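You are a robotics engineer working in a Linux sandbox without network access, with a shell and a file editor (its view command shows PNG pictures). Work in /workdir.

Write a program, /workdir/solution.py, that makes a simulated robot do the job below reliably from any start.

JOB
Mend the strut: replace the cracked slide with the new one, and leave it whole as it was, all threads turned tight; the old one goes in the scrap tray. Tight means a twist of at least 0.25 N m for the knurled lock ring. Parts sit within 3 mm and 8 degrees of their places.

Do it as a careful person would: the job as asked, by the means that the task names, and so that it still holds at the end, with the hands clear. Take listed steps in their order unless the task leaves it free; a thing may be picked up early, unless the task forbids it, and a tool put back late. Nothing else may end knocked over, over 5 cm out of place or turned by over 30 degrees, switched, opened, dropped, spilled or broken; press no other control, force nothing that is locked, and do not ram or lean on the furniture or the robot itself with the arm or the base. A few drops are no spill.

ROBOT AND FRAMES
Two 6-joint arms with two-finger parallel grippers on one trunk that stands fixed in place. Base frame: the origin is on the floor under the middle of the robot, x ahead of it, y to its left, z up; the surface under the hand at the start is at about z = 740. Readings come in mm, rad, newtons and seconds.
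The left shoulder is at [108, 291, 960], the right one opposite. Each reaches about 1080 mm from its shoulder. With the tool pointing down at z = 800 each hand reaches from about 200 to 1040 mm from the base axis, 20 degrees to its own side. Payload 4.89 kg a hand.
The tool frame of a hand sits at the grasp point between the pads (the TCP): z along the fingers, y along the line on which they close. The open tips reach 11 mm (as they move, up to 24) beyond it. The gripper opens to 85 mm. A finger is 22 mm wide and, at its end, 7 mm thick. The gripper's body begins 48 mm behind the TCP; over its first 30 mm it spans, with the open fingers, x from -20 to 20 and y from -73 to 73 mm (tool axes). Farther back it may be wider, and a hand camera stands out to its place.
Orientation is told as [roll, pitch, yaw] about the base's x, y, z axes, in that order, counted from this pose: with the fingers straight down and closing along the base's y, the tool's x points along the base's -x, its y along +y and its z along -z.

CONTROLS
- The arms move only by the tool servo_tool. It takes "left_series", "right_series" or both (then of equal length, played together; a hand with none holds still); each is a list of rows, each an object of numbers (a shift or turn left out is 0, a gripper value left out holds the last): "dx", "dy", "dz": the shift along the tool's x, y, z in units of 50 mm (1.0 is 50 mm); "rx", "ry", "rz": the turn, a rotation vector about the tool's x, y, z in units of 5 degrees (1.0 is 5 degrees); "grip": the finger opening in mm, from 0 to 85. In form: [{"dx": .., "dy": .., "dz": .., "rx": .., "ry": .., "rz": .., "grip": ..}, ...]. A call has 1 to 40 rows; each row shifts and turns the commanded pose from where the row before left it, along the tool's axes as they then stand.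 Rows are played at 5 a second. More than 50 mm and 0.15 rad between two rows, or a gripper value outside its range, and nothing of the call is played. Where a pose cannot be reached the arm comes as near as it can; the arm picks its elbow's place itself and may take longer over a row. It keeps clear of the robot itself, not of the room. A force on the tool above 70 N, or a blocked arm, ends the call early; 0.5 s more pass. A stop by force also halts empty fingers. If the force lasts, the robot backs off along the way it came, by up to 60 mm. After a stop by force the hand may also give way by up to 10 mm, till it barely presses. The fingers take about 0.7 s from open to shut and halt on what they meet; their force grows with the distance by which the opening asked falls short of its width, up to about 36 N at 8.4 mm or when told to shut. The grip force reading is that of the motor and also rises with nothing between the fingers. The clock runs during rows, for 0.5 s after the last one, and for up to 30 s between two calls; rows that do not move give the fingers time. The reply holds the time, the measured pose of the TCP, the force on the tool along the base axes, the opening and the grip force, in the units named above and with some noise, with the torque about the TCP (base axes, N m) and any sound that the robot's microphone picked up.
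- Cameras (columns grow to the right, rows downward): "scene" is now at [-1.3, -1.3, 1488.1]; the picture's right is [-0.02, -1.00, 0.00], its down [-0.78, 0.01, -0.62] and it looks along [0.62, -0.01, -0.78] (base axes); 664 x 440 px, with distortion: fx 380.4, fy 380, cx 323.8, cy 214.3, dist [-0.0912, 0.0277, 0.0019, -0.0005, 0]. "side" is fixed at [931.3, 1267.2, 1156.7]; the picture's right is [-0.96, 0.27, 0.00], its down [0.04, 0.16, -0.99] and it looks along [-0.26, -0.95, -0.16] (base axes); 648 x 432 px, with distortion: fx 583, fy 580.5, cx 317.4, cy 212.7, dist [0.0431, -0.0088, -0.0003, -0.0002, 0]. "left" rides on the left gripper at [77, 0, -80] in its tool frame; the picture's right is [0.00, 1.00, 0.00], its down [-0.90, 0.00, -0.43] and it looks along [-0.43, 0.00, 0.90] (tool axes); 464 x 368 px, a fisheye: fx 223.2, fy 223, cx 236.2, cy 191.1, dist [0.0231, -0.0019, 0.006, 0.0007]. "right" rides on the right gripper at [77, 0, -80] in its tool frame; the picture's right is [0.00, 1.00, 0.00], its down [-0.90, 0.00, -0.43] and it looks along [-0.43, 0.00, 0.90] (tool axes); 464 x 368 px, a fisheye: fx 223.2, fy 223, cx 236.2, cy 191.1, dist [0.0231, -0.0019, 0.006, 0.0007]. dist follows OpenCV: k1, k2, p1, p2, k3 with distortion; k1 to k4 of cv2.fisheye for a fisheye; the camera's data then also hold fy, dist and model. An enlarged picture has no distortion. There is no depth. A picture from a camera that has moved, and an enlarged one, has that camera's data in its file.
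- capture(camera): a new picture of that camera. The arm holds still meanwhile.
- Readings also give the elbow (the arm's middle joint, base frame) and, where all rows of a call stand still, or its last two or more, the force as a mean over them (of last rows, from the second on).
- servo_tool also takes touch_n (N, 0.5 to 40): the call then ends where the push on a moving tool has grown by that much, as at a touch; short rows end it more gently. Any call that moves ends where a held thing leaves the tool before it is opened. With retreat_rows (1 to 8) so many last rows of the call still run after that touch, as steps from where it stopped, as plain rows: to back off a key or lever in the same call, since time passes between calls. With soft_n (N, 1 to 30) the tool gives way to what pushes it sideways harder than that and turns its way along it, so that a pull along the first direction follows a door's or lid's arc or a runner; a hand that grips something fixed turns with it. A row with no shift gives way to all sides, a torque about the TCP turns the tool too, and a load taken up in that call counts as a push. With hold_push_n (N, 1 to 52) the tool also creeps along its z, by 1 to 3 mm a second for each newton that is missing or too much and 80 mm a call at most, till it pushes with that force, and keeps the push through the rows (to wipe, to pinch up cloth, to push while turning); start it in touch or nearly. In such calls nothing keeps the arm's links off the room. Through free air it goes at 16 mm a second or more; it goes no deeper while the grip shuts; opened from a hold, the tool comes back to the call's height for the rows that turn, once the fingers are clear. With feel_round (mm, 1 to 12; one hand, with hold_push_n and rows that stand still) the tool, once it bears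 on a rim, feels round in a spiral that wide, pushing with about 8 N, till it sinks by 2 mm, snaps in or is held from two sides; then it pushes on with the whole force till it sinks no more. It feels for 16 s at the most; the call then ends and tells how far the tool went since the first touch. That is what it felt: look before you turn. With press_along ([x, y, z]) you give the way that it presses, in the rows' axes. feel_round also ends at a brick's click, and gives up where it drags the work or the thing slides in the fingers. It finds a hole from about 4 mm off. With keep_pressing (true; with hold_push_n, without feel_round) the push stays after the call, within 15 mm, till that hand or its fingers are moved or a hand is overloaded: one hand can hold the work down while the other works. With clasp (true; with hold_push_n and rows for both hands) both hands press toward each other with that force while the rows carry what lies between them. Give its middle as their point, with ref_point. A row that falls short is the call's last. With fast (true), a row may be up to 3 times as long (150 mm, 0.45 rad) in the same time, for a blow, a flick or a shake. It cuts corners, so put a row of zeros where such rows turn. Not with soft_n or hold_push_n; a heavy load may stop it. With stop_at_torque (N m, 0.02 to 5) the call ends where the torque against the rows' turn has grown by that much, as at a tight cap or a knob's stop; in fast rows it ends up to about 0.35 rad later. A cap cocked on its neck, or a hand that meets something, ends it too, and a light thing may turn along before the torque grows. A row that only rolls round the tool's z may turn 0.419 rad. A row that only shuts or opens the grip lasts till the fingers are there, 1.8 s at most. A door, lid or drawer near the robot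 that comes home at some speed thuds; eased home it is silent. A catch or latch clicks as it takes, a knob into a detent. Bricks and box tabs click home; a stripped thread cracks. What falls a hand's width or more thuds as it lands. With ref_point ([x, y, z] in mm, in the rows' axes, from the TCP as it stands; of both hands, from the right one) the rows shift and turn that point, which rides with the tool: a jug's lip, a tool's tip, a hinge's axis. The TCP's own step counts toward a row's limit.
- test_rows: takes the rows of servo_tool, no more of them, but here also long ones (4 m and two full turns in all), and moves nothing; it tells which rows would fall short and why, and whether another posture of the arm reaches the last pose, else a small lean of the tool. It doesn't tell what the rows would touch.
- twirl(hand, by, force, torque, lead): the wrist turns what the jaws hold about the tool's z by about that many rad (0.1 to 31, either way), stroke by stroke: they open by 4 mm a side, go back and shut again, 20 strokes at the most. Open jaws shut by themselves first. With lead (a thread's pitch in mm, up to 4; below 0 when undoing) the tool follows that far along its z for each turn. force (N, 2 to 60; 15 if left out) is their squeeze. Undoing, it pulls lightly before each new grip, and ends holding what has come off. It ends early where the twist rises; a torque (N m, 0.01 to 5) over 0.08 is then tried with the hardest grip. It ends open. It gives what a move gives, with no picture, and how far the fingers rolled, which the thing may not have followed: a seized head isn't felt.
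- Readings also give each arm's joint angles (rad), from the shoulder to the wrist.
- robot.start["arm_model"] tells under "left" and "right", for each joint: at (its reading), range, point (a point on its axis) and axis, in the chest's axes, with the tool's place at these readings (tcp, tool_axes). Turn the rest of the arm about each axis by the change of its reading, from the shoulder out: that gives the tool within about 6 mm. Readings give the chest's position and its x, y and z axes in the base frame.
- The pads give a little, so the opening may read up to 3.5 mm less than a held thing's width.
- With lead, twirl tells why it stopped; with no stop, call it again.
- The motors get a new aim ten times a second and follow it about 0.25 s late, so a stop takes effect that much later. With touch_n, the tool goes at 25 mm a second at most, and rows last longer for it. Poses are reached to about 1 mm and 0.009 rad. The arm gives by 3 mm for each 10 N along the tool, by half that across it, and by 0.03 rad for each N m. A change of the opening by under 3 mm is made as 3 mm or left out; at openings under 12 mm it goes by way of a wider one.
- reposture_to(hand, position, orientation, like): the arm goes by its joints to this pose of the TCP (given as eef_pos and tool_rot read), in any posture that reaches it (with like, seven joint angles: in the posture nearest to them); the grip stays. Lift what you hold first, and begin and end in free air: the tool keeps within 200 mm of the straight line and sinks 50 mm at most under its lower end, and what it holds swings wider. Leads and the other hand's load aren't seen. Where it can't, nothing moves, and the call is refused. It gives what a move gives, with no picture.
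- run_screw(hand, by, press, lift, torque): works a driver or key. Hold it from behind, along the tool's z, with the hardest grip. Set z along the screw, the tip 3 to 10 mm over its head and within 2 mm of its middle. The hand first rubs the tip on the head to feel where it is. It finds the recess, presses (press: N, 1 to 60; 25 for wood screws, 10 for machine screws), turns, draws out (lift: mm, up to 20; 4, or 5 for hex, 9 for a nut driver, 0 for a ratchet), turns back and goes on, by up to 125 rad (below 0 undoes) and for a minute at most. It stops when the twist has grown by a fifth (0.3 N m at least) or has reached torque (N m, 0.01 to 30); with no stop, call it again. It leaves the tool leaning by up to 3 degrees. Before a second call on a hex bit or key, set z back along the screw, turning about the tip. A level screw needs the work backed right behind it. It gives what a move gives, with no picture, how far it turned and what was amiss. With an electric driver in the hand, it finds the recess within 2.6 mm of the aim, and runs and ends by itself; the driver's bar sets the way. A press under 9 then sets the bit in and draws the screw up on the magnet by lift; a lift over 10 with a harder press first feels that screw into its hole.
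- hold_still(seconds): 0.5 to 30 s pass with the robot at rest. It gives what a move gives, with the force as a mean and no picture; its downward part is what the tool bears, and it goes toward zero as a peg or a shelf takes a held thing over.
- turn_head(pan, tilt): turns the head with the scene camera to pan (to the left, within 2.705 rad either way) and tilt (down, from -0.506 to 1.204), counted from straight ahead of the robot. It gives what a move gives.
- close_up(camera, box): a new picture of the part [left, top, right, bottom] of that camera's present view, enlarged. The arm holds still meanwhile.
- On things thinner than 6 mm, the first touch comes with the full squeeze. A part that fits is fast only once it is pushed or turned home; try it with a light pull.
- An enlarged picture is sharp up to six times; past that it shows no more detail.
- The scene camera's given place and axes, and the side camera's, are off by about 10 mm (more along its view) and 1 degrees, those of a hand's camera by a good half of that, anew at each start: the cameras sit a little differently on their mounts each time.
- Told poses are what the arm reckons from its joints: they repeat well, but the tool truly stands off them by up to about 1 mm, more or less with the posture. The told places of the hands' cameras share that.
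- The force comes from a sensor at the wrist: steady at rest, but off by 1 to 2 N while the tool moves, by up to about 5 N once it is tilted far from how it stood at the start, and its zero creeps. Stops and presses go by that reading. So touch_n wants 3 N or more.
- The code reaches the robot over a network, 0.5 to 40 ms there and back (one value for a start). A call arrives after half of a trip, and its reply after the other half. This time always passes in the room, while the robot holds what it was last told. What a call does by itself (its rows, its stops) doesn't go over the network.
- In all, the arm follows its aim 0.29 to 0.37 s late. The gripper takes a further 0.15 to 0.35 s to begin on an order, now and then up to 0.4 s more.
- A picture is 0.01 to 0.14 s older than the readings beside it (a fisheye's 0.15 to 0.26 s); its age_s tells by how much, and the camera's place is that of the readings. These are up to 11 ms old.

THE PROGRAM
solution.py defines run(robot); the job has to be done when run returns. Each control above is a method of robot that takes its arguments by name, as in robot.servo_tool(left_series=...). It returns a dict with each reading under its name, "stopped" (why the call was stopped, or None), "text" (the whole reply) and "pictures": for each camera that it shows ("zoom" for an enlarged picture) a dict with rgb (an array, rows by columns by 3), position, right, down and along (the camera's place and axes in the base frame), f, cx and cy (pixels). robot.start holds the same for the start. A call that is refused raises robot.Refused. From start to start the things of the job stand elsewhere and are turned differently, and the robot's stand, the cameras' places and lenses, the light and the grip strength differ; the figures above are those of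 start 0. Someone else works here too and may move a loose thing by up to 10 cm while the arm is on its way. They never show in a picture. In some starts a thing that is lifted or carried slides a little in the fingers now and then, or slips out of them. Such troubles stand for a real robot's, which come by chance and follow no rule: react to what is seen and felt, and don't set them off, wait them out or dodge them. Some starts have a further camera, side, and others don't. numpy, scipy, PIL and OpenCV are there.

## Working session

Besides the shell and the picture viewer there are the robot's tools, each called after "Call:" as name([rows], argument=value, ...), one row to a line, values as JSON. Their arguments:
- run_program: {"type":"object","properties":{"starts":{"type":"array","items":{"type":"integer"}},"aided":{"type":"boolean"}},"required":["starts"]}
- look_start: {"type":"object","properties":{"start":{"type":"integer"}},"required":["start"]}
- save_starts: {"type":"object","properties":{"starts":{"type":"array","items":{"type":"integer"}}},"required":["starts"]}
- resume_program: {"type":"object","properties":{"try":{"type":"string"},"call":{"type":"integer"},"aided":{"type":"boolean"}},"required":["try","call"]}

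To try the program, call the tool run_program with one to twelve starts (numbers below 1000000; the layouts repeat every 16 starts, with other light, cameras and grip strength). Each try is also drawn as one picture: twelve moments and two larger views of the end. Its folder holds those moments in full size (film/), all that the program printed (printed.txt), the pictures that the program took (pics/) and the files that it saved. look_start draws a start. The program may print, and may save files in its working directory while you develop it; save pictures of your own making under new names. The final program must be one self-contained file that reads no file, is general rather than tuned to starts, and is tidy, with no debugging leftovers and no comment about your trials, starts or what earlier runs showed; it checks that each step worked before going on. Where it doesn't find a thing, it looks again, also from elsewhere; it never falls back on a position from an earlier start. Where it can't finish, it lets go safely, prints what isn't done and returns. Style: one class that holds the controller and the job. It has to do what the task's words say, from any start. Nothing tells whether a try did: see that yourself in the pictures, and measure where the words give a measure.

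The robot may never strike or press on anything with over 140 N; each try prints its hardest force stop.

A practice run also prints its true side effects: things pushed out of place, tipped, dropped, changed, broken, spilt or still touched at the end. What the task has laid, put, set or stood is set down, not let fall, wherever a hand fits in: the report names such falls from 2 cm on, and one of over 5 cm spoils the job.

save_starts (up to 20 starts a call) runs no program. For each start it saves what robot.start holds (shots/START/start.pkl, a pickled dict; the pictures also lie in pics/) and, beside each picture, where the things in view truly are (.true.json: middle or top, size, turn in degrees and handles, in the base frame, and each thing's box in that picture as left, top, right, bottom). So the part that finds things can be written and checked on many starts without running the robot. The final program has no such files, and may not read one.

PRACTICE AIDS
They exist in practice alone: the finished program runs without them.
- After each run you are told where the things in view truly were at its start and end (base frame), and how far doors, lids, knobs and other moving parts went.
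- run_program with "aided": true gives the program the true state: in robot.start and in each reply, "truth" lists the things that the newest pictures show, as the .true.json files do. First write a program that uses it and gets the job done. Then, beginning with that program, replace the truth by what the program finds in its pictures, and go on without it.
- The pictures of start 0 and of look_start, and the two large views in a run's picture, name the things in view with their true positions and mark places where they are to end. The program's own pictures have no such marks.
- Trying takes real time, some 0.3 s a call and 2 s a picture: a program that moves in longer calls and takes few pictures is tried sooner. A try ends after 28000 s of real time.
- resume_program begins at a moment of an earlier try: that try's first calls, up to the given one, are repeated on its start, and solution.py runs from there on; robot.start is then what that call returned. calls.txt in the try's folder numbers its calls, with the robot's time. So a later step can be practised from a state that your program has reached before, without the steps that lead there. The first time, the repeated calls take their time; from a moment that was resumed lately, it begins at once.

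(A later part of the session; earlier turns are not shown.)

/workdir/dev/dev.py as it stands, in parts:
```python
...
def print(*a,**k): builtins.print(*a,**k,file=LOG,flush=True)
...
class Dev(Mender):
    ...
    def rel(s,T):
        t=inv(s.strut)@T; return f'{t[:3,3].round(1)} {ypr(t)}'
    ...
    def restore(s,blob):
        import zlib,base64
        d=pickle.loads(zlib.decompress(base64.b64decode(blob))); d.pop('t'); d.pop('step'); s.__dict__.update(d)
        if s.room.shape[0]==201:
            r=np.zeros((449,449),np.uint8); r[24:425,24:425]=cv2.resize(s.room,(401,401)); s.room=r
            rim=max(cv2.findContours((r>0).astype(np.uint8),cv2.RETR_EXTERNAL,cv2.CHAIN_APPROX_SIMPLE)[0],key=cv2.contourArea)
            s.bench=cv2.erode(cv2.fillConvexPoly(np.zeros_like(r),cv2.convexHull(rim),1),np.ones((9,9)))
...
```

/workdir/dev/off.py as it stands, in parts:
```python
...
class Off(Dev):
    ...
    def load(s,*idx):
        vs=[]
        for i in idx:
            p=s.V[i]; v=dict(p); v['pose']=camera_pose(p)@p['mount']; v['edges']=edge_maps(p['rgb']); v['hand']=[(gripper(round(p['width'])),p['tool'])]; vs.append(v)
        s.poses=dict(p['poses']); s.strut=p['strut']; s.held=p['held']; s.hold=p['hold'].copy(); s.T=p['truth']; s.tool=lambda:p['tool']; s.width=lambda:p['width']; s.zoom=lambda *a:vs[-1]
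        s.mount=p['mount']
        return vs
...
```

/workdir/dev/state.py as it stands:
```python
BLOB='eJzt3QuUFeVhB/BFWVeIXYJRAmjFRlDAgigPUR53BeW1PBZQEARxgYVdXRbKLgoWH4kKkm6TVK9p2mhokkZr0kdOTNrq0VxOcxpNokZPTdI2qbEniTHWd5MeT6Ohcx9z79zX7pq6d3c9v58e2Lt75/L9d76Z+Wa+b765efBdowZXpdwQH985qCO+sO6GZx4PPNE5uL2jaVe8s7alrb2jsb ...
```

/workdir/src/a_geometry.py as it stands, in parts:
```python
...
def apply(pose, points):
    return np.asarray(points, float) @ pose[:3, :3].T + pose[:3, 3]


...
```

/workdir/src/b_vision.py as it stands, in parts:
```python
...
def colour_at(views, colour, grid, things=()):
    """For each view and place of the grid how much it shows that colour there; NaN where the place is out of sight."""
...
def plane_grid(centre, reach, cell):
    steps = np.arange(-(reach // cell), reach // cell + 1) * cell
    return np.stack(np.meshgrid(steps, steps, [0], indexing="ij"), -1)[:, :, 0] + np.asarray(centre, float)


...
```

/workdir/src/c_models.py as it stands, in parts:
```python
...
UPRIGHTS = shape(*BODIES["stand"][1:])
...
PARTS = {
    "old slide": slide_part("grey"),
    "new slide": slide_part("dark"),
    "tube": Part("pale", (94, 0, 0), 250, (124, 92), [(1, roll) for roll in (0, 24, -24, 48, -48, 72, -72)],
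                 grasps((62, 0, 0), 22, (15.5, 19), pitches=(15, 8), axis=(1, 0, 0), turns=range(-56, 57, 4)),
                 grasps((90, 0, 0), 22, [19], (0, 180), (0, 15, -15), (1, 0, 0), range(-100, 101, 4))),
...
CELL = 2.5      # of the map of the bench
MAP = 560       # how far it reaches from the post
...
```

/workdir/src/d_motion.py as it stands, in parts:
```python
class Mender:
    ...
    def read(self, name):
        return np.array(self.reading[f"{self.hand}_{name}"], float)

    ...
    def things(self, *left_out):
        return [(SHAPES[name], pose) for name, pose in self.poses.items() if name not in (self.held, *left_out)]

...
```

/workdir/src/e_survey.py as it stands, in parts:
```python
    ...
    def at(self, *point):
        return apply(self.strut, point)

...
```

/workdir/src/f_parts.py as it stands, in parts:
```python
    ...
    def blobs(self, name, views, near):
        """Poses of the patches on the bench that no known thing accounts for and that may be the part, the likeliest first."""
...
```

```bash
cd /workdir && cat src/g_job.py
```

```text
    # ------------------------------------------------------------ the ring's thread

    def stroke_range(self):
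        """The yaws between which the hand can turn over the post, the clockwise end first."""
        def free(yaw):
            return self.clear(self.over_ring(yaw), 50, 2, ["ring", "collar"])

        yaws = np.degrees(np.arctan2(*(self.at(0, 0, 0) - self.shoulder())[1::-1])) + np.arange(-130, 131, 10)
        runs = [list(run) for usable, run in groupby(yaws, free) if usable]
        longest = max(runs, key=len, default=[])
        if len(longest) < 4:
            raise RuntimeError("the hand has no room to turn the ring")
        return longest[0], longest[-1]

    def over_ring(self, yaw, rise=0):
        return frame(self.at(0, 0, 147 + rise), yaw) @ DOWN

    def regrip_ring(self, yaw, rise=0):
        """Lets go of the ring and takes it again at that yaw. Returns the twist that the wrist reads without load."""
        self.held = None
        self.grip(50)
        self.spin(self.over_ring(yaw, rise), 0.4)
        self.force_zero, zero = self.read("ft_force"), self.read("ft_torque")[2]
        self.grip(0)
        if abs(self.width() - 38) > 4:
            raise RuntimeError("the fingers have missed the ring")
        return zero

    def unscrew(self):
        """Turns the ring until it comes off its thread at a light pull."""
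        low, high = self.stroke_range()
        rise, lead = self.poses["ring"][2, 3] - self.seat("ring")[2, 3], PITCH * (high - low) / 360
        rise = rise * (rise > 2)
        for _ in range(int(8 * 360 / (high - low))):
            self.regrip_ring(low)
            gain = min(lead, max(THREAD - rise, 0))
            self.spin(self.over_ring(high, gain), 0.3)
            rise += gain
            if gain < lead:
                if self.ease(self.eased_off(self.over_ring(high, gain + 10), UP), 11, 1.5) < 4:
                    self.held, self.held_width = "ring", self.width()
                    self.hold = inv(self.over_ring(0, gain)) @ frame(self.at(*SEATS["ring"]) + rise * UP)
                    self.poses["ring"] = self.tool() @ self.hold
                    return
                self.go(self.over_ring(high, gain))
        raise RuntimeError("the ring does not come off its thread")

    def tighten(self):
        """Runs the ring down its thread and turns it tight."""
        low, high = self.stroke_range()
        rise, lead = self.poses["ring"][2, 3] - self.seat("ring")[2, 3], PITCH * (high - low) / 360
        self.grip(50)
        self.travel(self.over_ring(high, HOVER))
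        self.go(self.over_ring(high, rise), 10)
        for _ in range(int(8 * 360 / (high - low))):
            self.regrip_ring(high, rise)
            rise = max(rise - lead, 0)
            self.go(self.over_ring(high, rise - 0.5), rest=0)
            if self.spin(self.over_ring(low, rise - 0.5), 0.25 if rise > 1.5 else 0.12, stop_at_torque=0.12):
                if self.twist_home(self.regrip_ring(high)) >= TIGHT:
                    self.release()
                    self.poses["ring"] = self.seat("ring")
                    self.fast.add("ring")
                    return
        raise RuntimeError("the ring does not get tight")

    def twist_home(self, zero):
        """Turns on in small steps while the twist grows. Returns the greatest twist."""
        twists = [0]
        while max(twists) < 1.25 * TIGHT and len(twists) < 16 and len(twists) - np.argmax(twists) < 5:
            self.play([self.aim @ frame(yaw=2), self.aim @ frame(yaw=4)], rest=2)
            twists.append(self.read("ft_torque")[2] - zero)
        self.report("twists", twists)
        return max(twists)

    # ------------------------------------------------------------ taking apart

    def draw_off(self, name):
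        """Draws the held part clear of the strut."""
        self.fast.discard(name)
        if name == "ring" and self.poses[name][2, 3] < self.seat(name)[2, 3] + THREAD + 3:
            self.unscrew()
        if name == "cap":
            self.shift(12 * UP, 2, rest=1)
        clear = {"pin": (0, 32, 0), "tube": (0, 0, 40)}.get(name, (0, 0, POST_TOP + 18 - SEATS[name][2]))
        by = apply(self.seat(name), clear) - (self.tool() @ self.hold)[:3, 3]
        way = self.strut[:3, 1] if name == "pin" else UP
        if by @ way > 3 and not self.feed(way * (by @ way), (12, 20, 30, 40), 5, 3):
            raise RuntimeError(f"the {name} is stuck")
        self.check_grip()

    def fetch(self, name, *goals):
        """Takes the part from wherever it is, in a grasp that also suits the goals."""
        if name not in self.poses:
            self.hunt(name, self.at(0, 0, 0))
        for _ in range(4):
            upright = self.poses[name][2, 2] > (0.4 if name == "tube" else 0.9)
            grasp = self.grasp_for(name, *goals) if upright else None
            if grasp:
                self.take(name, grasp)
                if self.on_strut(name):
                    return self.draw_off(name)
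                self.shift(40 * UP, 10, rest=1)
                return self.check_grip()
            self.rearrange(name)
        raise RuntimeError(f"the {name} can't be brought into a good grasp")

    def remove(self, name):
        if self.on_strut(name) or name not in self.poses or norm(self.middle(name)[:2] - self.at(60, 0, 0)[:2]) < 60:
            self.fetch(name)
            self.park()

    def sight_tray(self):
        """Measures the tray from above; where it isn't seen, looks along the whole mat."""
        spots = [self.poses["tray"][:3, 3]] if "tray" in self.poses else []
        for spot in [*spots, *[self.at(u, 30, 0) for u in (-250, 100, 400)]]:
            view = self.look_at(spot, 330, self.heading() - 90) or self.look_at(spot, 330, self.heading())
            if view and self.find_furniture("tray", [view]):
                return
        raise RuntimeError("the scrap tray can't be found")

    def in_tray(self, name):
        return {name, "tray"} <= set(self.poses) and all(abs(apply(inv(self.poses["tray"]), self.middle(name))) < [60, 45, 32])

    def scrap(self, name):
        """Sets the old slide down in the scrap tray."""
        self.fetch(name)
        self.sight_tray()
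        self.check_grip()
        lying = resting(name, PARTS[name].rests[0])
        self.set_down([frame(apply(self.poses["tray"], (x, 0, 4)), self.heading() + yaw) @ lying
                       for x in (0, -15, 15) for yaw in around(30)])
        self.inspect(name)
        self.sight_tray()
        if not self.in_tray(name):
            raise RuntimeError("the old slide is not in the tray")

    # ------------------------------------------------------------ putting together

    def require_clear(self, name, pose):
        if not self.approachable(name, pose @ inv(self.hold), self.width()):
            raise RuntimeError(f"the {name} has slid too far in the fingers")

    def slip_on(self, name):
        """Slips the held part over the post and down to its seat."""
        seat = frame(UP * UNFAST.get(name, 0)) @ self.seat(name)
        over = frame(UP * (self.at(0, 0, POST_TOP) - seat[:3, 3])[2]) @ seat
        for _ in range(3):
            self.bring(frame(20 * UP) @ over)
            self.require_clear(name, seat)
            self.go(frame(5 * UP) @ over @ inv(self.hold), 5, rest=1)
            if self.feed(-15 * UP, (7, 7) if name == "new slide" else (8, 13, 18), 1.5, 3):
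                home = (seat @ inv(self.hold))[2, 3]
                if self.feed(UP * min(home + 6 - self.aim[2, 3], -1), (6, 8, 8, 10), 5, 3):
                    self.feed(UP * (home - 4 - self.aim[2, 3]), (3, 5, 8), 1, 6)
                    return self.release()
            self.poses[name] = over @ frame((0, 0, 10))
            self.draw_off(name)
        raise RuntimeError(f"the {name} does not go down the post")

    def press_cap(self):
        """Presses on the cap with the shut fingertips, ever harder till it snaps home."""
        top = self.seat("cap") @ frame((0, 0, 54 + finger_reach(0)))
        tools = [top @ frame(yaw=yaw) @ DOWN for yaw in around(30)]
        tool = next((tool for tool in tools if self.clear(tool, 0, 2, ["cap"])), tools[0])
        self.travel(frame(30 * UP) @ tool)
        self.grip(0)
        self.force_zero = self.read("ft_force")
        self.ease(tool, 4, 2)
        for force in (15, 22, 30, 40, 51):
            if "cap" not in self.fast and self.tool()[2, 3] > tool[2, 3] - 6:
                self.play([], rest=5, hold_push_n=force)
        self.shift(UP * (tool[2, 3] + 40 - self.aim[2, 3]), 5)
        self.grip(44)

    def sight_fork(self, views):
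        """The slide's pose as it shows in the same picture as the part that has to go into its fork."""
        score, pose = self.match("new slide", views, [self.poses["new slide"]], np.zeros((1, 3)), (0, 0, 0), None,
                                 [0.3, 0.5, 0.2, 0.002, 0.002, 0.02], 1)
        self.report("fork", score, pose)
        return pose if score > FOUND else self.poses["new slide"]

    def lay_tube(self):
        """Lowers the tube's tongue into the fork, and then its far end into the cradle."""
        for aside in (0, 0, 0.6, -0.6, 1.2, -1.2):
            expected = self.poses["new slide"]
            views = self.bring(expected @ frame((30, 0, 16 + 34)))
            self.require_clear("tube", self.seat("tube"))
            fork = self.sight_fork(views)
            entry = fork @ frame((30.5, aside, 16))
            self.go(frame(28 * UP) @ entry @ inv(self.hold), 3)
            if self.ease(frame(17 * UP) @ entry @ inv(self.hold), 3, 0.8) < 2:
                seat = frame(fork[:3, 3], self.heading()) @ frame((30, aside, 16))
                short = seat @ frame((-1, 0, 0))
                self.go(frame(17 * UP) @ short @ inv(self.hold), 1, turn=0.01, rest=1)
                height = self.lower(short)
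                if height < 8:
                    self.go(frame((height + 0.5) * UP) @ seat @ inv(self.hold), 1, rest=1)
                    return self.release()
            self.go(frame(34 * UP) @ entry @ inv(self.hold), 4, rest=1)
        raise RuntimeError("the tube does not go into the fork")

    def push_pin(self):
        """Pushes the pin through the fork and the tongue, up to its flange."""
        for u, z in ((0, 0), (0, 0), (0, 0.9), (0, -0.9), (0.9, 0), (-0.9, 0)):
            views = self.bring(self.poses["new slide"] @ frame((30, 32, 16)))
            self.require_clear("pin", self.seat("pin"))
            goal = self.sight_fork(views) @ frame((30 + u, -2, 16 + z)) @ inv(self.hold)
            way = -self.strut[:3, 1]
            self.go(frame(-29 * way) @ goal, 3)
            if self.feed(29 * way, (7, 10, 10, 10), 1.5, 3.5):
                return self.release()
            self.go(frame(-34 * way) @ goal, 4, rest=1)
        raise RuntimeError("the pin does not go through its holes")

    def inspect(self, name):
        """Looks at a part that has just been let go."""
        views = [self.close_look(name)]
        self.travel(self.beside(self.aim))
        views.append(self.zoom(self.middle(name), PARTS[name].size + 20))
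        if not self.sight(name, views):
            self.hunt(name, self.middle(name))

    def sits_right(self, name, rise=0):
        if name not in self.poses:
            return False
        offset = inv(self.seat(name)) @ self.poses[name]
        axis = {"pin": 1, "spacer": 2, "ring": 2}.get(name, 0)
        turn = angle_between(offset[:3, axis], np.eye(3)[axis])
        turn = min(turn, 180 - turn) if name == "cap" else turn
        return norm(offset[:3, 3] - rise * UP) < 2.6 and turn < {"pin": 6, "tube": 2}.get(name, 4)

    def install(self, name):
        """Puts the part in its place on the strut, makes it fast and checks that it sits right."""
        rises = np.arange(UNFAST.get(name, 0) + 1)
        if not any(self.sits_right(name, rise) for rise in rises):
            self.fetch(name, self.seat(name))
            if name == "tube":
                self.lay_tube()
            elif name == "pin":
                self.push_pin()
            else:
                self.slip_on(name)
            self.inspect(name)
        if name in UNFAST and name not in self.fast and any(self.sits_right(name, rise) for rise in rises):
            if name == "ring":
                self.tighten()
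            else:
                self.press_cap()
            self.inspect(name)
        if not self.done(name):
            raise RuntimeError(f"the {name} does not sit right")

    def done(self, name):
        if name == "old slide":
            return self.in_tray(name)
        return self.sits_right(name) and (name in self.fast or name not in UNFAST)

    # ------------------------------------------------------------ the job

    def recover(self):
        """After a step has failed: leaves the hand empty and above the work, and finds what it held."""
        self.play([])
        name = self.held
        if name and self.width() > self.held_width - 5:
            self.poses[name] = self.tool() @ self.hold
            if self.on_strut(name):
                self.draw_off(name)
            self.park()
        else:
            place = self.tool()[:3, 3]
            self.held = None
            self.grip(min(max(self.width() + GAPE, 40), 85))
            self.shift(np.clip(self.at(0, 0, 230)[2] - place[2], 0, HOVER) * UP, 15)
            if name:
                self.hunt(name, place)

    def next_step(self):
        """The next (action, part), by how things are known to stand; None once all is done."""
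        wrong = [name for name in ["old slide", *MENDED] if not self.done(name)]
        if not wrong:
            return None
        name = wrong[0]
        if name == "old slide" and name in self.poses and not self.on_strut(name):
            return self.scrap, name
        over = STACK[1:] if "slide" in name else STACK[STACK.index(name) + 1:]
        over = [other for other in over if self.on_strut(other)]
        if over:
            return self.remove, over[-1]
        return self.scrap if name == "old slide" else self.install, name

    def attempt(self, action, name):
        """Does a step, and recovers from what goes wrong in it."""
        for step in (lambda: action(name), *[self.recover] * 4):
            try:
                return step()
            except (RuntimeError, self.robot.Refused) as trouble:
                print(f"{name}: {trouble}")
        raise RuntimeError(f"no way to go on with the {name}")

    def review(self):
        """Measures all parts once more."""
        for names, point in ((MENDED[:3], (20, 0, 70)), (MENDED[3:], (0, 0, 130))):
            views = [self.look_at(self.at(*point), 210, self.heading() + turn, 150, pitch) for turn, pitch in REVIEWS]
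            for name in names:
                if not self.sight(name, [view for view in views if view]):
                    self.hunt(name, self.middle(name))

    def work(self):
        self.find_strut()
        self.survey()
        if not self.found_loose("new slide", self.overview, self.at(300, 0, 0), []):
            self.hunt("new slide", self.at(300, 0, 0))
        self.mend()

    def mend(self):
        tries = Counter()
        while step := self.next_step():
            tries[step] += 1
            if tries[step] > 8:
                raise RuntimeError(f"too many tries with the {step[1]}")
            self.attempt(*step)
```

```bash
cd /workdir && cat dev/dev.py dev/x3.py dev/x4.py dev/x5.py dev/cfg.py dev/resume.py dev/sub.py dev/off.py dev/t11.py dev/t12.py dev/lg.sh; nproc; ls runs
```

```text
# ================= dev helpers
import pickle, time, builtins, traceback
LOG=None
def print(*a,**k): builtins.print(*a,**k,file=LOG,flush=True)
np.set_printoptions(precision=2,suppress=True,linewidth=200)
TN={'old slide':'cracked slide','new slide':'new slide','tube':'brace tube','pin':'brace pin','spacer':'spacer sleeve','collar':'strap collar','ring':'knurled lock ring','cap':'eye cap','tray':'scrap tray','leaflet':'strut leaflet'}
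def ypr(T): return Rotation.from_matrix(T[:3,:3]).as_euler('xyz',degrees=True)[::-1].round(1)
class Dev(Mender):
    def __init__(s,robot):
        super().__init__(robot); s.views=[]; s.T={}; s.tag=''; s.note(robot.start)
        for f in ('capture','close_up'):
            def wrap(g):
                def h(**k):
                    r=g(**k); s.note(r); return r
                return h
            try: setattr(robot,f,wrap(getattr(robot,f)))
            except Exception as e: print('nowrap',e)
    def note(s,r):
        for t in r.get('truth',[]) or []:
            if 'centre' in t: s.T[t['name']]=t
    def view(s,picture):
        v=super().view(picture)
        s.views.append(dict(picture,tool=s.tool(),width=s.width(),tag=s.tag,mount=s.mount,gain=s.gain,poses=dict(s.poses),held=s.held,hold=s.hold,truth=dict(s.T),strut=s.strut))
        return v
    def truth(s,*names):
        for n in names:
            t=s.T.get(TN[n])
            if t: print('   T',n,apply(inv(s.strut),t['centre']).round(1),round((t['yaw']-s.heading())%360-180,1),t['tilt'])
    def rel(s,T):
        t=inv(s.strut)@T; return f'{t[:3,3].round(1)} {ypr(t)}'
    def log(s,tag):
        r=s.reading
        extra=[l for l in r['text'].split('\n') if not l.startswith(('t:','left','right','chest','head','truth','stops so'))]
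        print(f"{r['t']:.1f} {tag}: p",s.rel(s.tool()@DOWN) if s.strut is not None else '','F',((s.strut[:3,:3].T if s.strut is not None else np.eye(3))@s.read('ft_force')).round(1),'Mz',s.read('ft_torque')[2],'w',s.width(),' | '.join(x[:70] for x in extra))
    def save(s): pickle.dump(s.views,open('views.pkl','wb'))
    def report(s,*a):
        if (isinstance(a[0],str) and a[0]=='moved'): print(f' moved {a[1]:.1f}')
        elif isinstance(a[0],str): print('   ',*[s.rel(x) if getattr(x,'shape',0)==(4,4) else np.round(x,2) if not isinstance(x,str) else x for x in a])
        else:
            P=s.tool()@s.hold; f=lambda Q:(lambda d:np.r_[d[:3],np.degrees(d[3:])].round(1))(untwist(inv(s.tool()@frame((0,0,15)))@Q@inv(P)@s.tool()@frame((0,0,15))))
            print(f'    inhand {s.held} kept {a[0]:.2f} {f(a[1])} slid {a[2]:.2f} {f(a[3])} d {a[2]-a[0]:.2f}')
    def match_on_post(s,n,*a):
        r=super().match_on_post(n,*a); print(f'    post {n} {r[0]:.2f} {s.rel(r[1])}',s.err(n,r[1])); return r
    def match_loose(s,n,*a):
        r=super().match_loose(n,*a); print(f'    loose {n} {r[0]:.2f} {s.rel(r[1])}',s.err(n,r[1])); return r
    def err(s,n,P):
        t=s.T.get(TN[n]); c={'tube':(94,0,0),'pin':(0,10.7,0),'collar':(-10.3,0,7),'cap':(0,0,27),'old slide':(13.7,0,15),'new slide':(13.7,0,15)}.get(n,PARTS[n].middle)
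        if not t: return ''
        return f"err {(s.strut[:3,:3].T@(apply(P,c)-t['centre'])).round(1)} {(yaw_of(P)-t['yaw'])%360-180:.0f} tilt {t['tilt']}"
    def recover(s):
        s.log('  RECOVER held %s'%s.held); return super().recover()
    def ease(s,goal,force,step):
        r=super().ease(goal,force,step)
        if r>1.5: s.log(f'  ease f{force} short {r:.1f}')
        return r
    def attempt(s,step,name):
        print(f"== {s.reading['t']:.0f}s {step.__name__} {name}"); s.tag=step.__name__+' '+name
        s.states.append(dict(t=s.reading['t'],step=s.tag,hand=s.hand,strut=s.strut,mount=s.mount,gain=s.gain,lens=dict(s.lens,rgb=np.zeros(s.lens['rgb'].shape,np.uint8)),poses=dict(s.poses),room=s.room.astype(np.uint8),bench=s.bench,aim=s.aim,fast=set(s.fast))); pickle.dump(s.states,open('states.pkl','wb'))
        try: return super().attempt(step,name)
        finally: s.save()
    states=[]
    def restore(s,blob):
        import zlib,base64
        d=pickle.loads(zlib.decompress(base64.b64decode(blob))); d.pop('t'); d.pop('step'); s.__dict__.update(d)
        if s.room.shape[0]==201:
            r=np.zeros((449,449),np.uint8); r[24:425,24:425]=cv2.resize(s.room,(401,401)); s.room=r
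            rim=max(cv2.findContours((r>0).astype(np.uint8),cv2.RETR_EXTERNAL,cv2.CHAIN_APPROX_SIMPLE)[0],key=cv2.contourArea)
            s.bench=cv2.erode(cv2.fillConvexPoly(np.zeros_like(r),cv2.convexHull(rim),1),np.ones((9,9)))
    def play(s,*a,**k):
        r=super().play(*a,**k)
        t=s.reading['text']
        if 'heard' in t or (r and 'touch_n' not in k): s.log('  play '+str(r)[:60])
        return r

def guarded(m,f):
    global LOG; LOG=open('log.txt','w'); t0=time.process_time()
    try: f()
    except Exception as e: print(traceback.format_exc()); builtins.print('FAILED',repr(e)[:100])
    m.save(); print('cpu',time.process_time()-t0,'t',m.reading['t'])
def run(robot):
    m=Dev(robot); guarded(m,m.work)
def run(robot):
    m=Dev(robot); m.restore(BLOB); guarded(m,m.mend)
def run(robot):
    m=Dev(robot); m.restore(BLOB)
    def get(n):
        for _ in range(4):
            try:
                m.tag='get '+n; m.fetch(n,m.seat(n)); return True
            except RuntimeError as e:
                print('  !',n,e)
                if "can't" in str(e) and _>0: return False
                try: m.recover()
                except RuntimeError as e: print('  !!',e)
        return False
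    def f():
        names=list(NAMES); t0=m.reading['t']
        for k,(b,off) in enumerate(TRIALS):
            if not names or m.reading['t']>t0+LIMIT: break
            n=names[k%len(names)]
            if not get(n): names.remove(n); print('GIVEUP',n); continue
            seat=m.seat(n); over=frame(UP*(m.at(0,0,POST_TOP+18)-seat[:3,3])[2])@seat
            try: m.bring(over)
            except RuntimeError as e: print('  ! bring',e); m.recover(); continue
            m.shift((m.strut@frame(yaw=b))[:3,0]*off); place=m.tool()[:3,3]
            m.play([],grip=m.width()+20,rest=8); m.held=None; m.poses.pop(n); m.T.pop(TN[n],None)
            m.shift(60*UP); m.look_at(m.at(-60,30,0),450,m.heading()); robot.capture(camera='scene')
            t=m.T.get(TN[n]); p=apply(inv(m.strut),t['centre']).round() if t else None
            print(f"DROP {m.reading['t']:.0f} {n} bearing {b} off {off} ->",p,t and t['tilt'])
            if p is not None and p[2]<-30: names.remove(n); continue
            try: m.tag='hunt '+n; m.hunt(n,place); print('  found',m.rel(m.poses[n]),m.err(n,m.poses[n]))
            except RuntimeError as e: print('  ! hunt',e); names.remove(n)
            m.save()
    guarded(m,f)
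NAMES=['ring','spacer','collar','cap']; LIMIT=900
TRIALS=[(180,85),(155,85),(180,85),(130,85),(180,50),(180,35),(180,20),(180,50),(180,35),(180,20),(180,50),(180,35),(180,20),(180,50),(180,35),(180,20)]
# usage: python3 dev/resume.py RUN "step name"  -> writes dev/state.py (BLOB), prints call number
import sys,pickle,zlib,base64,re
S=pickle.load(open(f'/workdir/runs/{sys.argv[1]}/states.pkl','rb')); d=[x for x in S if x['step']==sys.argv[2]][int(sys.argv[3]) if len(sys.argv)>3 else 0]
open('/workdir/dev/state.py','w').write('BLOB=%r\n'%base64.b64encode(zlib.compress(pickle.dumps(d,4))).decode())
L=open(f'/workdir/runs/{sys.argv[1]}/calls.txt').read().split('\n')
print(d['t'],[l[:60] for l in L if any(abs(float(x)-d['t'])<0.11 for x in re.findall(r'(\d+\.\d+) s',l))])
import glob
def sub(old,new,count=1):
    hits=[f for f in sorted(glob.glob('/workdir/src/*.py')) if old in open(f).read()]
    assert len(hits)==1,(old[:60],hits)
    s=open(hits[0]).read(); assert count==0 or s.count(old)==count,(old[:60],s.count(old))
    open(hits[0],'w').write(s.replace(old,new))
def redef(name,new):
    """replace a whole def (method or function) by new text"""
    import re
    for f in sorted(glob.glob('/workdir/src/*.py')):
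        L=open(f).read().split('\n')
        for i,l in enumerate(L):
            m=re.match(r'( *)def '+name+r'\(',l)
            if m and len(m[1])==len(new.lstrip('\n'))-len(new.lstrip()) or (m and not new.strip()):
                j=i+1
                while j<len(L) and (not L[j].strip() or len(L[j])-len(L[j].lstrip())>len(m[1])): j+=1
                k=j
                while not L[k-1].strip(): k-=1
                L[i:(k if new.strip() else j)]=new.strip('\n').split('\n') if new.strip() else []
                open(f,'w').write('\n'.join(L)); return
    raise KeyError(name)
import sys,glob,pickle,json
exec(''.join(open(f).read() for f in sorted(glob.glob('/workdir/src/*.py')))+open('/workdir/dev/dev.py').read())
src=open('/workdir/dev/vt.py').read(); exec(src[src.index('def overlay'):src.index("exec(open('/workdir/src/c_models")])
class Off(Dev):
    def __init__(s,run):
        s.V=pickle.load(open(f'/workdir/runs/{run}/views.pkl','rb')); s.views=[]
    def load(s,*idx):
        vs=[]
        for i in idx:
            p=s.V[i]; v=dict(p); v['pose']=camera_pose(p)@p['mount']; v['edges']=edge_maps(p['rgb']); v['hand']=[(gripper(round(p['width'])),p['tool'])]; vs.append(v)
        s.poses=dict(p['poses']); s.strut=p['strut']; s.held=p['held']; s.hold=p['hold'].copy(); s.T=p['truth']; s.tool=lambda:p['tool']; s.width=lambda:p['width']; s.zoom=lambda *a:vs[-1]
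        s.mount=p['mount']
        return vs
    def find(s,tag,held=None): return [i for i,v in enumerate(s.V) if tag in v['tag'] and (held is None or bool(v['held'])==held)]
    def draw(s,v,sc=1,box=None,edges=False):
        th=[(SHAPES[n],P) for n,P in s.poses.items() if n!=s.held and n!='leaflet']
        if s.held: th.append((SHAPES[s.held],s.tool()@s.hold))
        im=overlay(v,th,sc=sc,edges=edges)
        return im if box is None else im[int(box[1]*sc):int(box[3]*sc),int(box[0]*sc):int(box[2]*sc)]
exec(open('dev/off.py').read())
class Sim(Mender):
    """planning only"""
    def __init__(s,run,step,k=0):
        S=pickle.load(open(f'/workdir/runs/{run}/states.pkl','rb')); d=dict([x for x in S if x['step']==step][k]); d.pop('t'); d.pop('step')
        s.held=None; s.hold=np.eye(4); s.fast=set(); s.__dict__.update(d); s.reading={'chest position':[0,0,960]}; s.w=85
    def width(s): return s.w
    def tool(s): return s.aim
    rel=Dev.rel
if __name__=='__main__' and len(sys.argv)==1:
    m=Sim('023_start3','install spacer')
    n='ring'; g=m.grasp_for(n,m.seat(n)); m.aim=frame(40*UP)@m.poses[n]@g.pose; m.held=n; m.hold=inv(g.pose); m.w=36
    goal=frame(UP*(POST_TOP+18-118))@m.seat(n)@g.pose
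    st=m.stage(goal); print(m.rel(st@DOWN),m.rel(m.aim@DOWN))
    load=(SHAPES[n],m.hold)
    for dz in (0,30,60,100,150):
        print(dz,[m.clear(frame(dz*UP)@m.aim,36,mg,load=load) for mg in (-3,1,10,20)],[m.clear(frame(dz*UP)@st,36,mg,load=load) for mg in (-3,1,10,20)])
    print(m.route(st) is None); m.aim=st; print(m.route(goal) is None)
    for mg in (1,5,10,15,20): print(mg,m.clear(goal,36,mg,load=load))
exec(open('dev/off.py').read())
def setup(m):
    i=[k for k,v in enumerate(m.V) if v['tag']=='' and v.get('model')=='fisheye' and v['strut'] is not None][1:]
    vs=m.load(*i); last=[v for v in m.V if v['tag']][0]
    for v in vs: v['pose']=camera_pose(v)@last['mount']; v['gain']=last['gain']
    m.strut=last['strut']; m.poses={k:p for k,p in last['poses'].items() if k!='new slide'}; m.overview=vs; m.map_mat(); return vs,last
for k in (0,1,2,3,5,6):
    m=Off(f'023_start{k}'); vs,last=setup(m)
    print(k,m.rel(last['poses']['new slide']),[m.rel(p)[:-12] for p in m.blobs('new slide',vs,m.at(300,0,0))])
    if k==3: B=m.bench,m.room
m=Off('024_start3'); m.bench,m.room=B
for i in (9,31):
    vs=m.load(i,i+1); print([m.rel(p) for p in m.blobs('spacer',vs,m.at(0,0,0))])
    for n in ('ring','cap','collar','old slide'):
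        P=m.poses.pop(n); print(n,m.rel(P),[m.rel(p)[:-12] for p in m.blobs(n,vs,m.at(0,0,0))]); m.poses[n]=P
#!/bin/bash
# short log: only notable lines
grep -v '^  File\|^    [a-z]*\.\|Traceback\|^ *[~^]*$' runs/$1/log.txt | awk '
/^    (loose|post) / { split($0,a," "); sc=0; for(i=1;i<=NF;i++) if($i ~ /^[01]\.[0-9][0-9]$/){sc=$i;break}; if(sc>=0.45 || sc<0.25) next }
/^    inhand/ { if($NF<0.05 && $4>0.45 || $NF<0.05 && $5>0.45) next }
/ease f3 short [345]\./ {next}
/^    fork 0\.[5-9]/ {next}
/^== / {printf "%s; ", substr($0,4); nl=1; next}
{ if(nl) print ""; nl=0; print substr($0,1,'${2:-140}') }'
echo
2
002_start15
003_start1
004_start0
005_start0
006_start0
007_start0
008_start9
009_start9
010_start9
011_start9
012_start0
013_start0
014_start9
015_start9
016_start9
018_start0
018_start1
019_start9
020_start0
020_start1
020_start2
020_start9
021_start9
022_start9
023_start0
023_start1
023_start2
023_start3
023_start5
023_start6
024_start3
025_start3
```

```bash
cd /workdir && cat > dev/t15.py <<'E'
exec(open('dev/off.py').read())
import zlib,base64
exec(open('dev/state.py').read())
m=Off('025_start3'); m.restore(BLOB)
vs=m.load(116,117)
name='ring'
print(m.V[116]['tag'],{k:m.rel(p) for k,p in m.poses.items()})
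part, grid = PARTS[name], apply(m.strut, plane_grid((0, 0, 10), MAP, CELL))
known = [(UPRIGHTS, m.strut), *m.things("stand", "tray")]
L=colour_at(vs, "ground", grid, known)
G=colour_at(vs, "gold", grid, known)
W=colour_at(vs, "wood", grid, known)
strange = (np.fmax.reduce(L) < 0.5) * m.bench
def im(a): 
    a=np.where(np.isnan(a),0.5,a); return cv2.resize((a[110:260,170:280].T[::-1]*255).astype(np.uint8),None,fx=3,fy=3,interpolation=cv2.INTER_NEAREST)
cv2.imwrite('/tmp/o.png',np.vstack([np.hstack([im(L[0]),im(L[1]),im(strange)]),np.hstack([im(G[0]),im(G[1]),im(W[0])])]))
print([m.rel(p) for p in m.blobs(name,vs,m.at(0,0,0))])
E
python3 dev/t15.py
```

```text
hunt ring {'stand': '[0. 0. 0.] [ 0.  0. -0.]', 'leaflet': '[  85.  -138.    -0.5] [ 4.4  0.  -0. ]', 'old slide': '[-227.5    2.4    4.9] [-0.4  0.1  0.4]', 'tube': '[30.9  0.  68.1] [ 0.  -0.7  0.3]', 'pin': '[30.4 -0.3 68.4] [ 0.2 -0.6 -1.3]', 'tray': '[-215.2    1.7    0. ] [162.7  -0.    0. ]', 'new slide': '[ 0.7 -0.  53.3] [0.  0.2 0. ]', 'spacer': '[-199.1  -18.5   17.8] [-39.2   0.7  90.1]', 'collar': '[-89.4  50.4  -0.9] [55.9  1.1 -0.1]', 'cap': '[-236.7  -27.7   18.1] [-119.   -71.4   90.6]'}
['[-227.5  -30.     0. ] [-76.  -0.  -0.]', '[-255.    12.5    0. ] [63.4  0.  -0. ]', '[260.  -37.5   0. ] [-90.  -0.  -0.]']
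```

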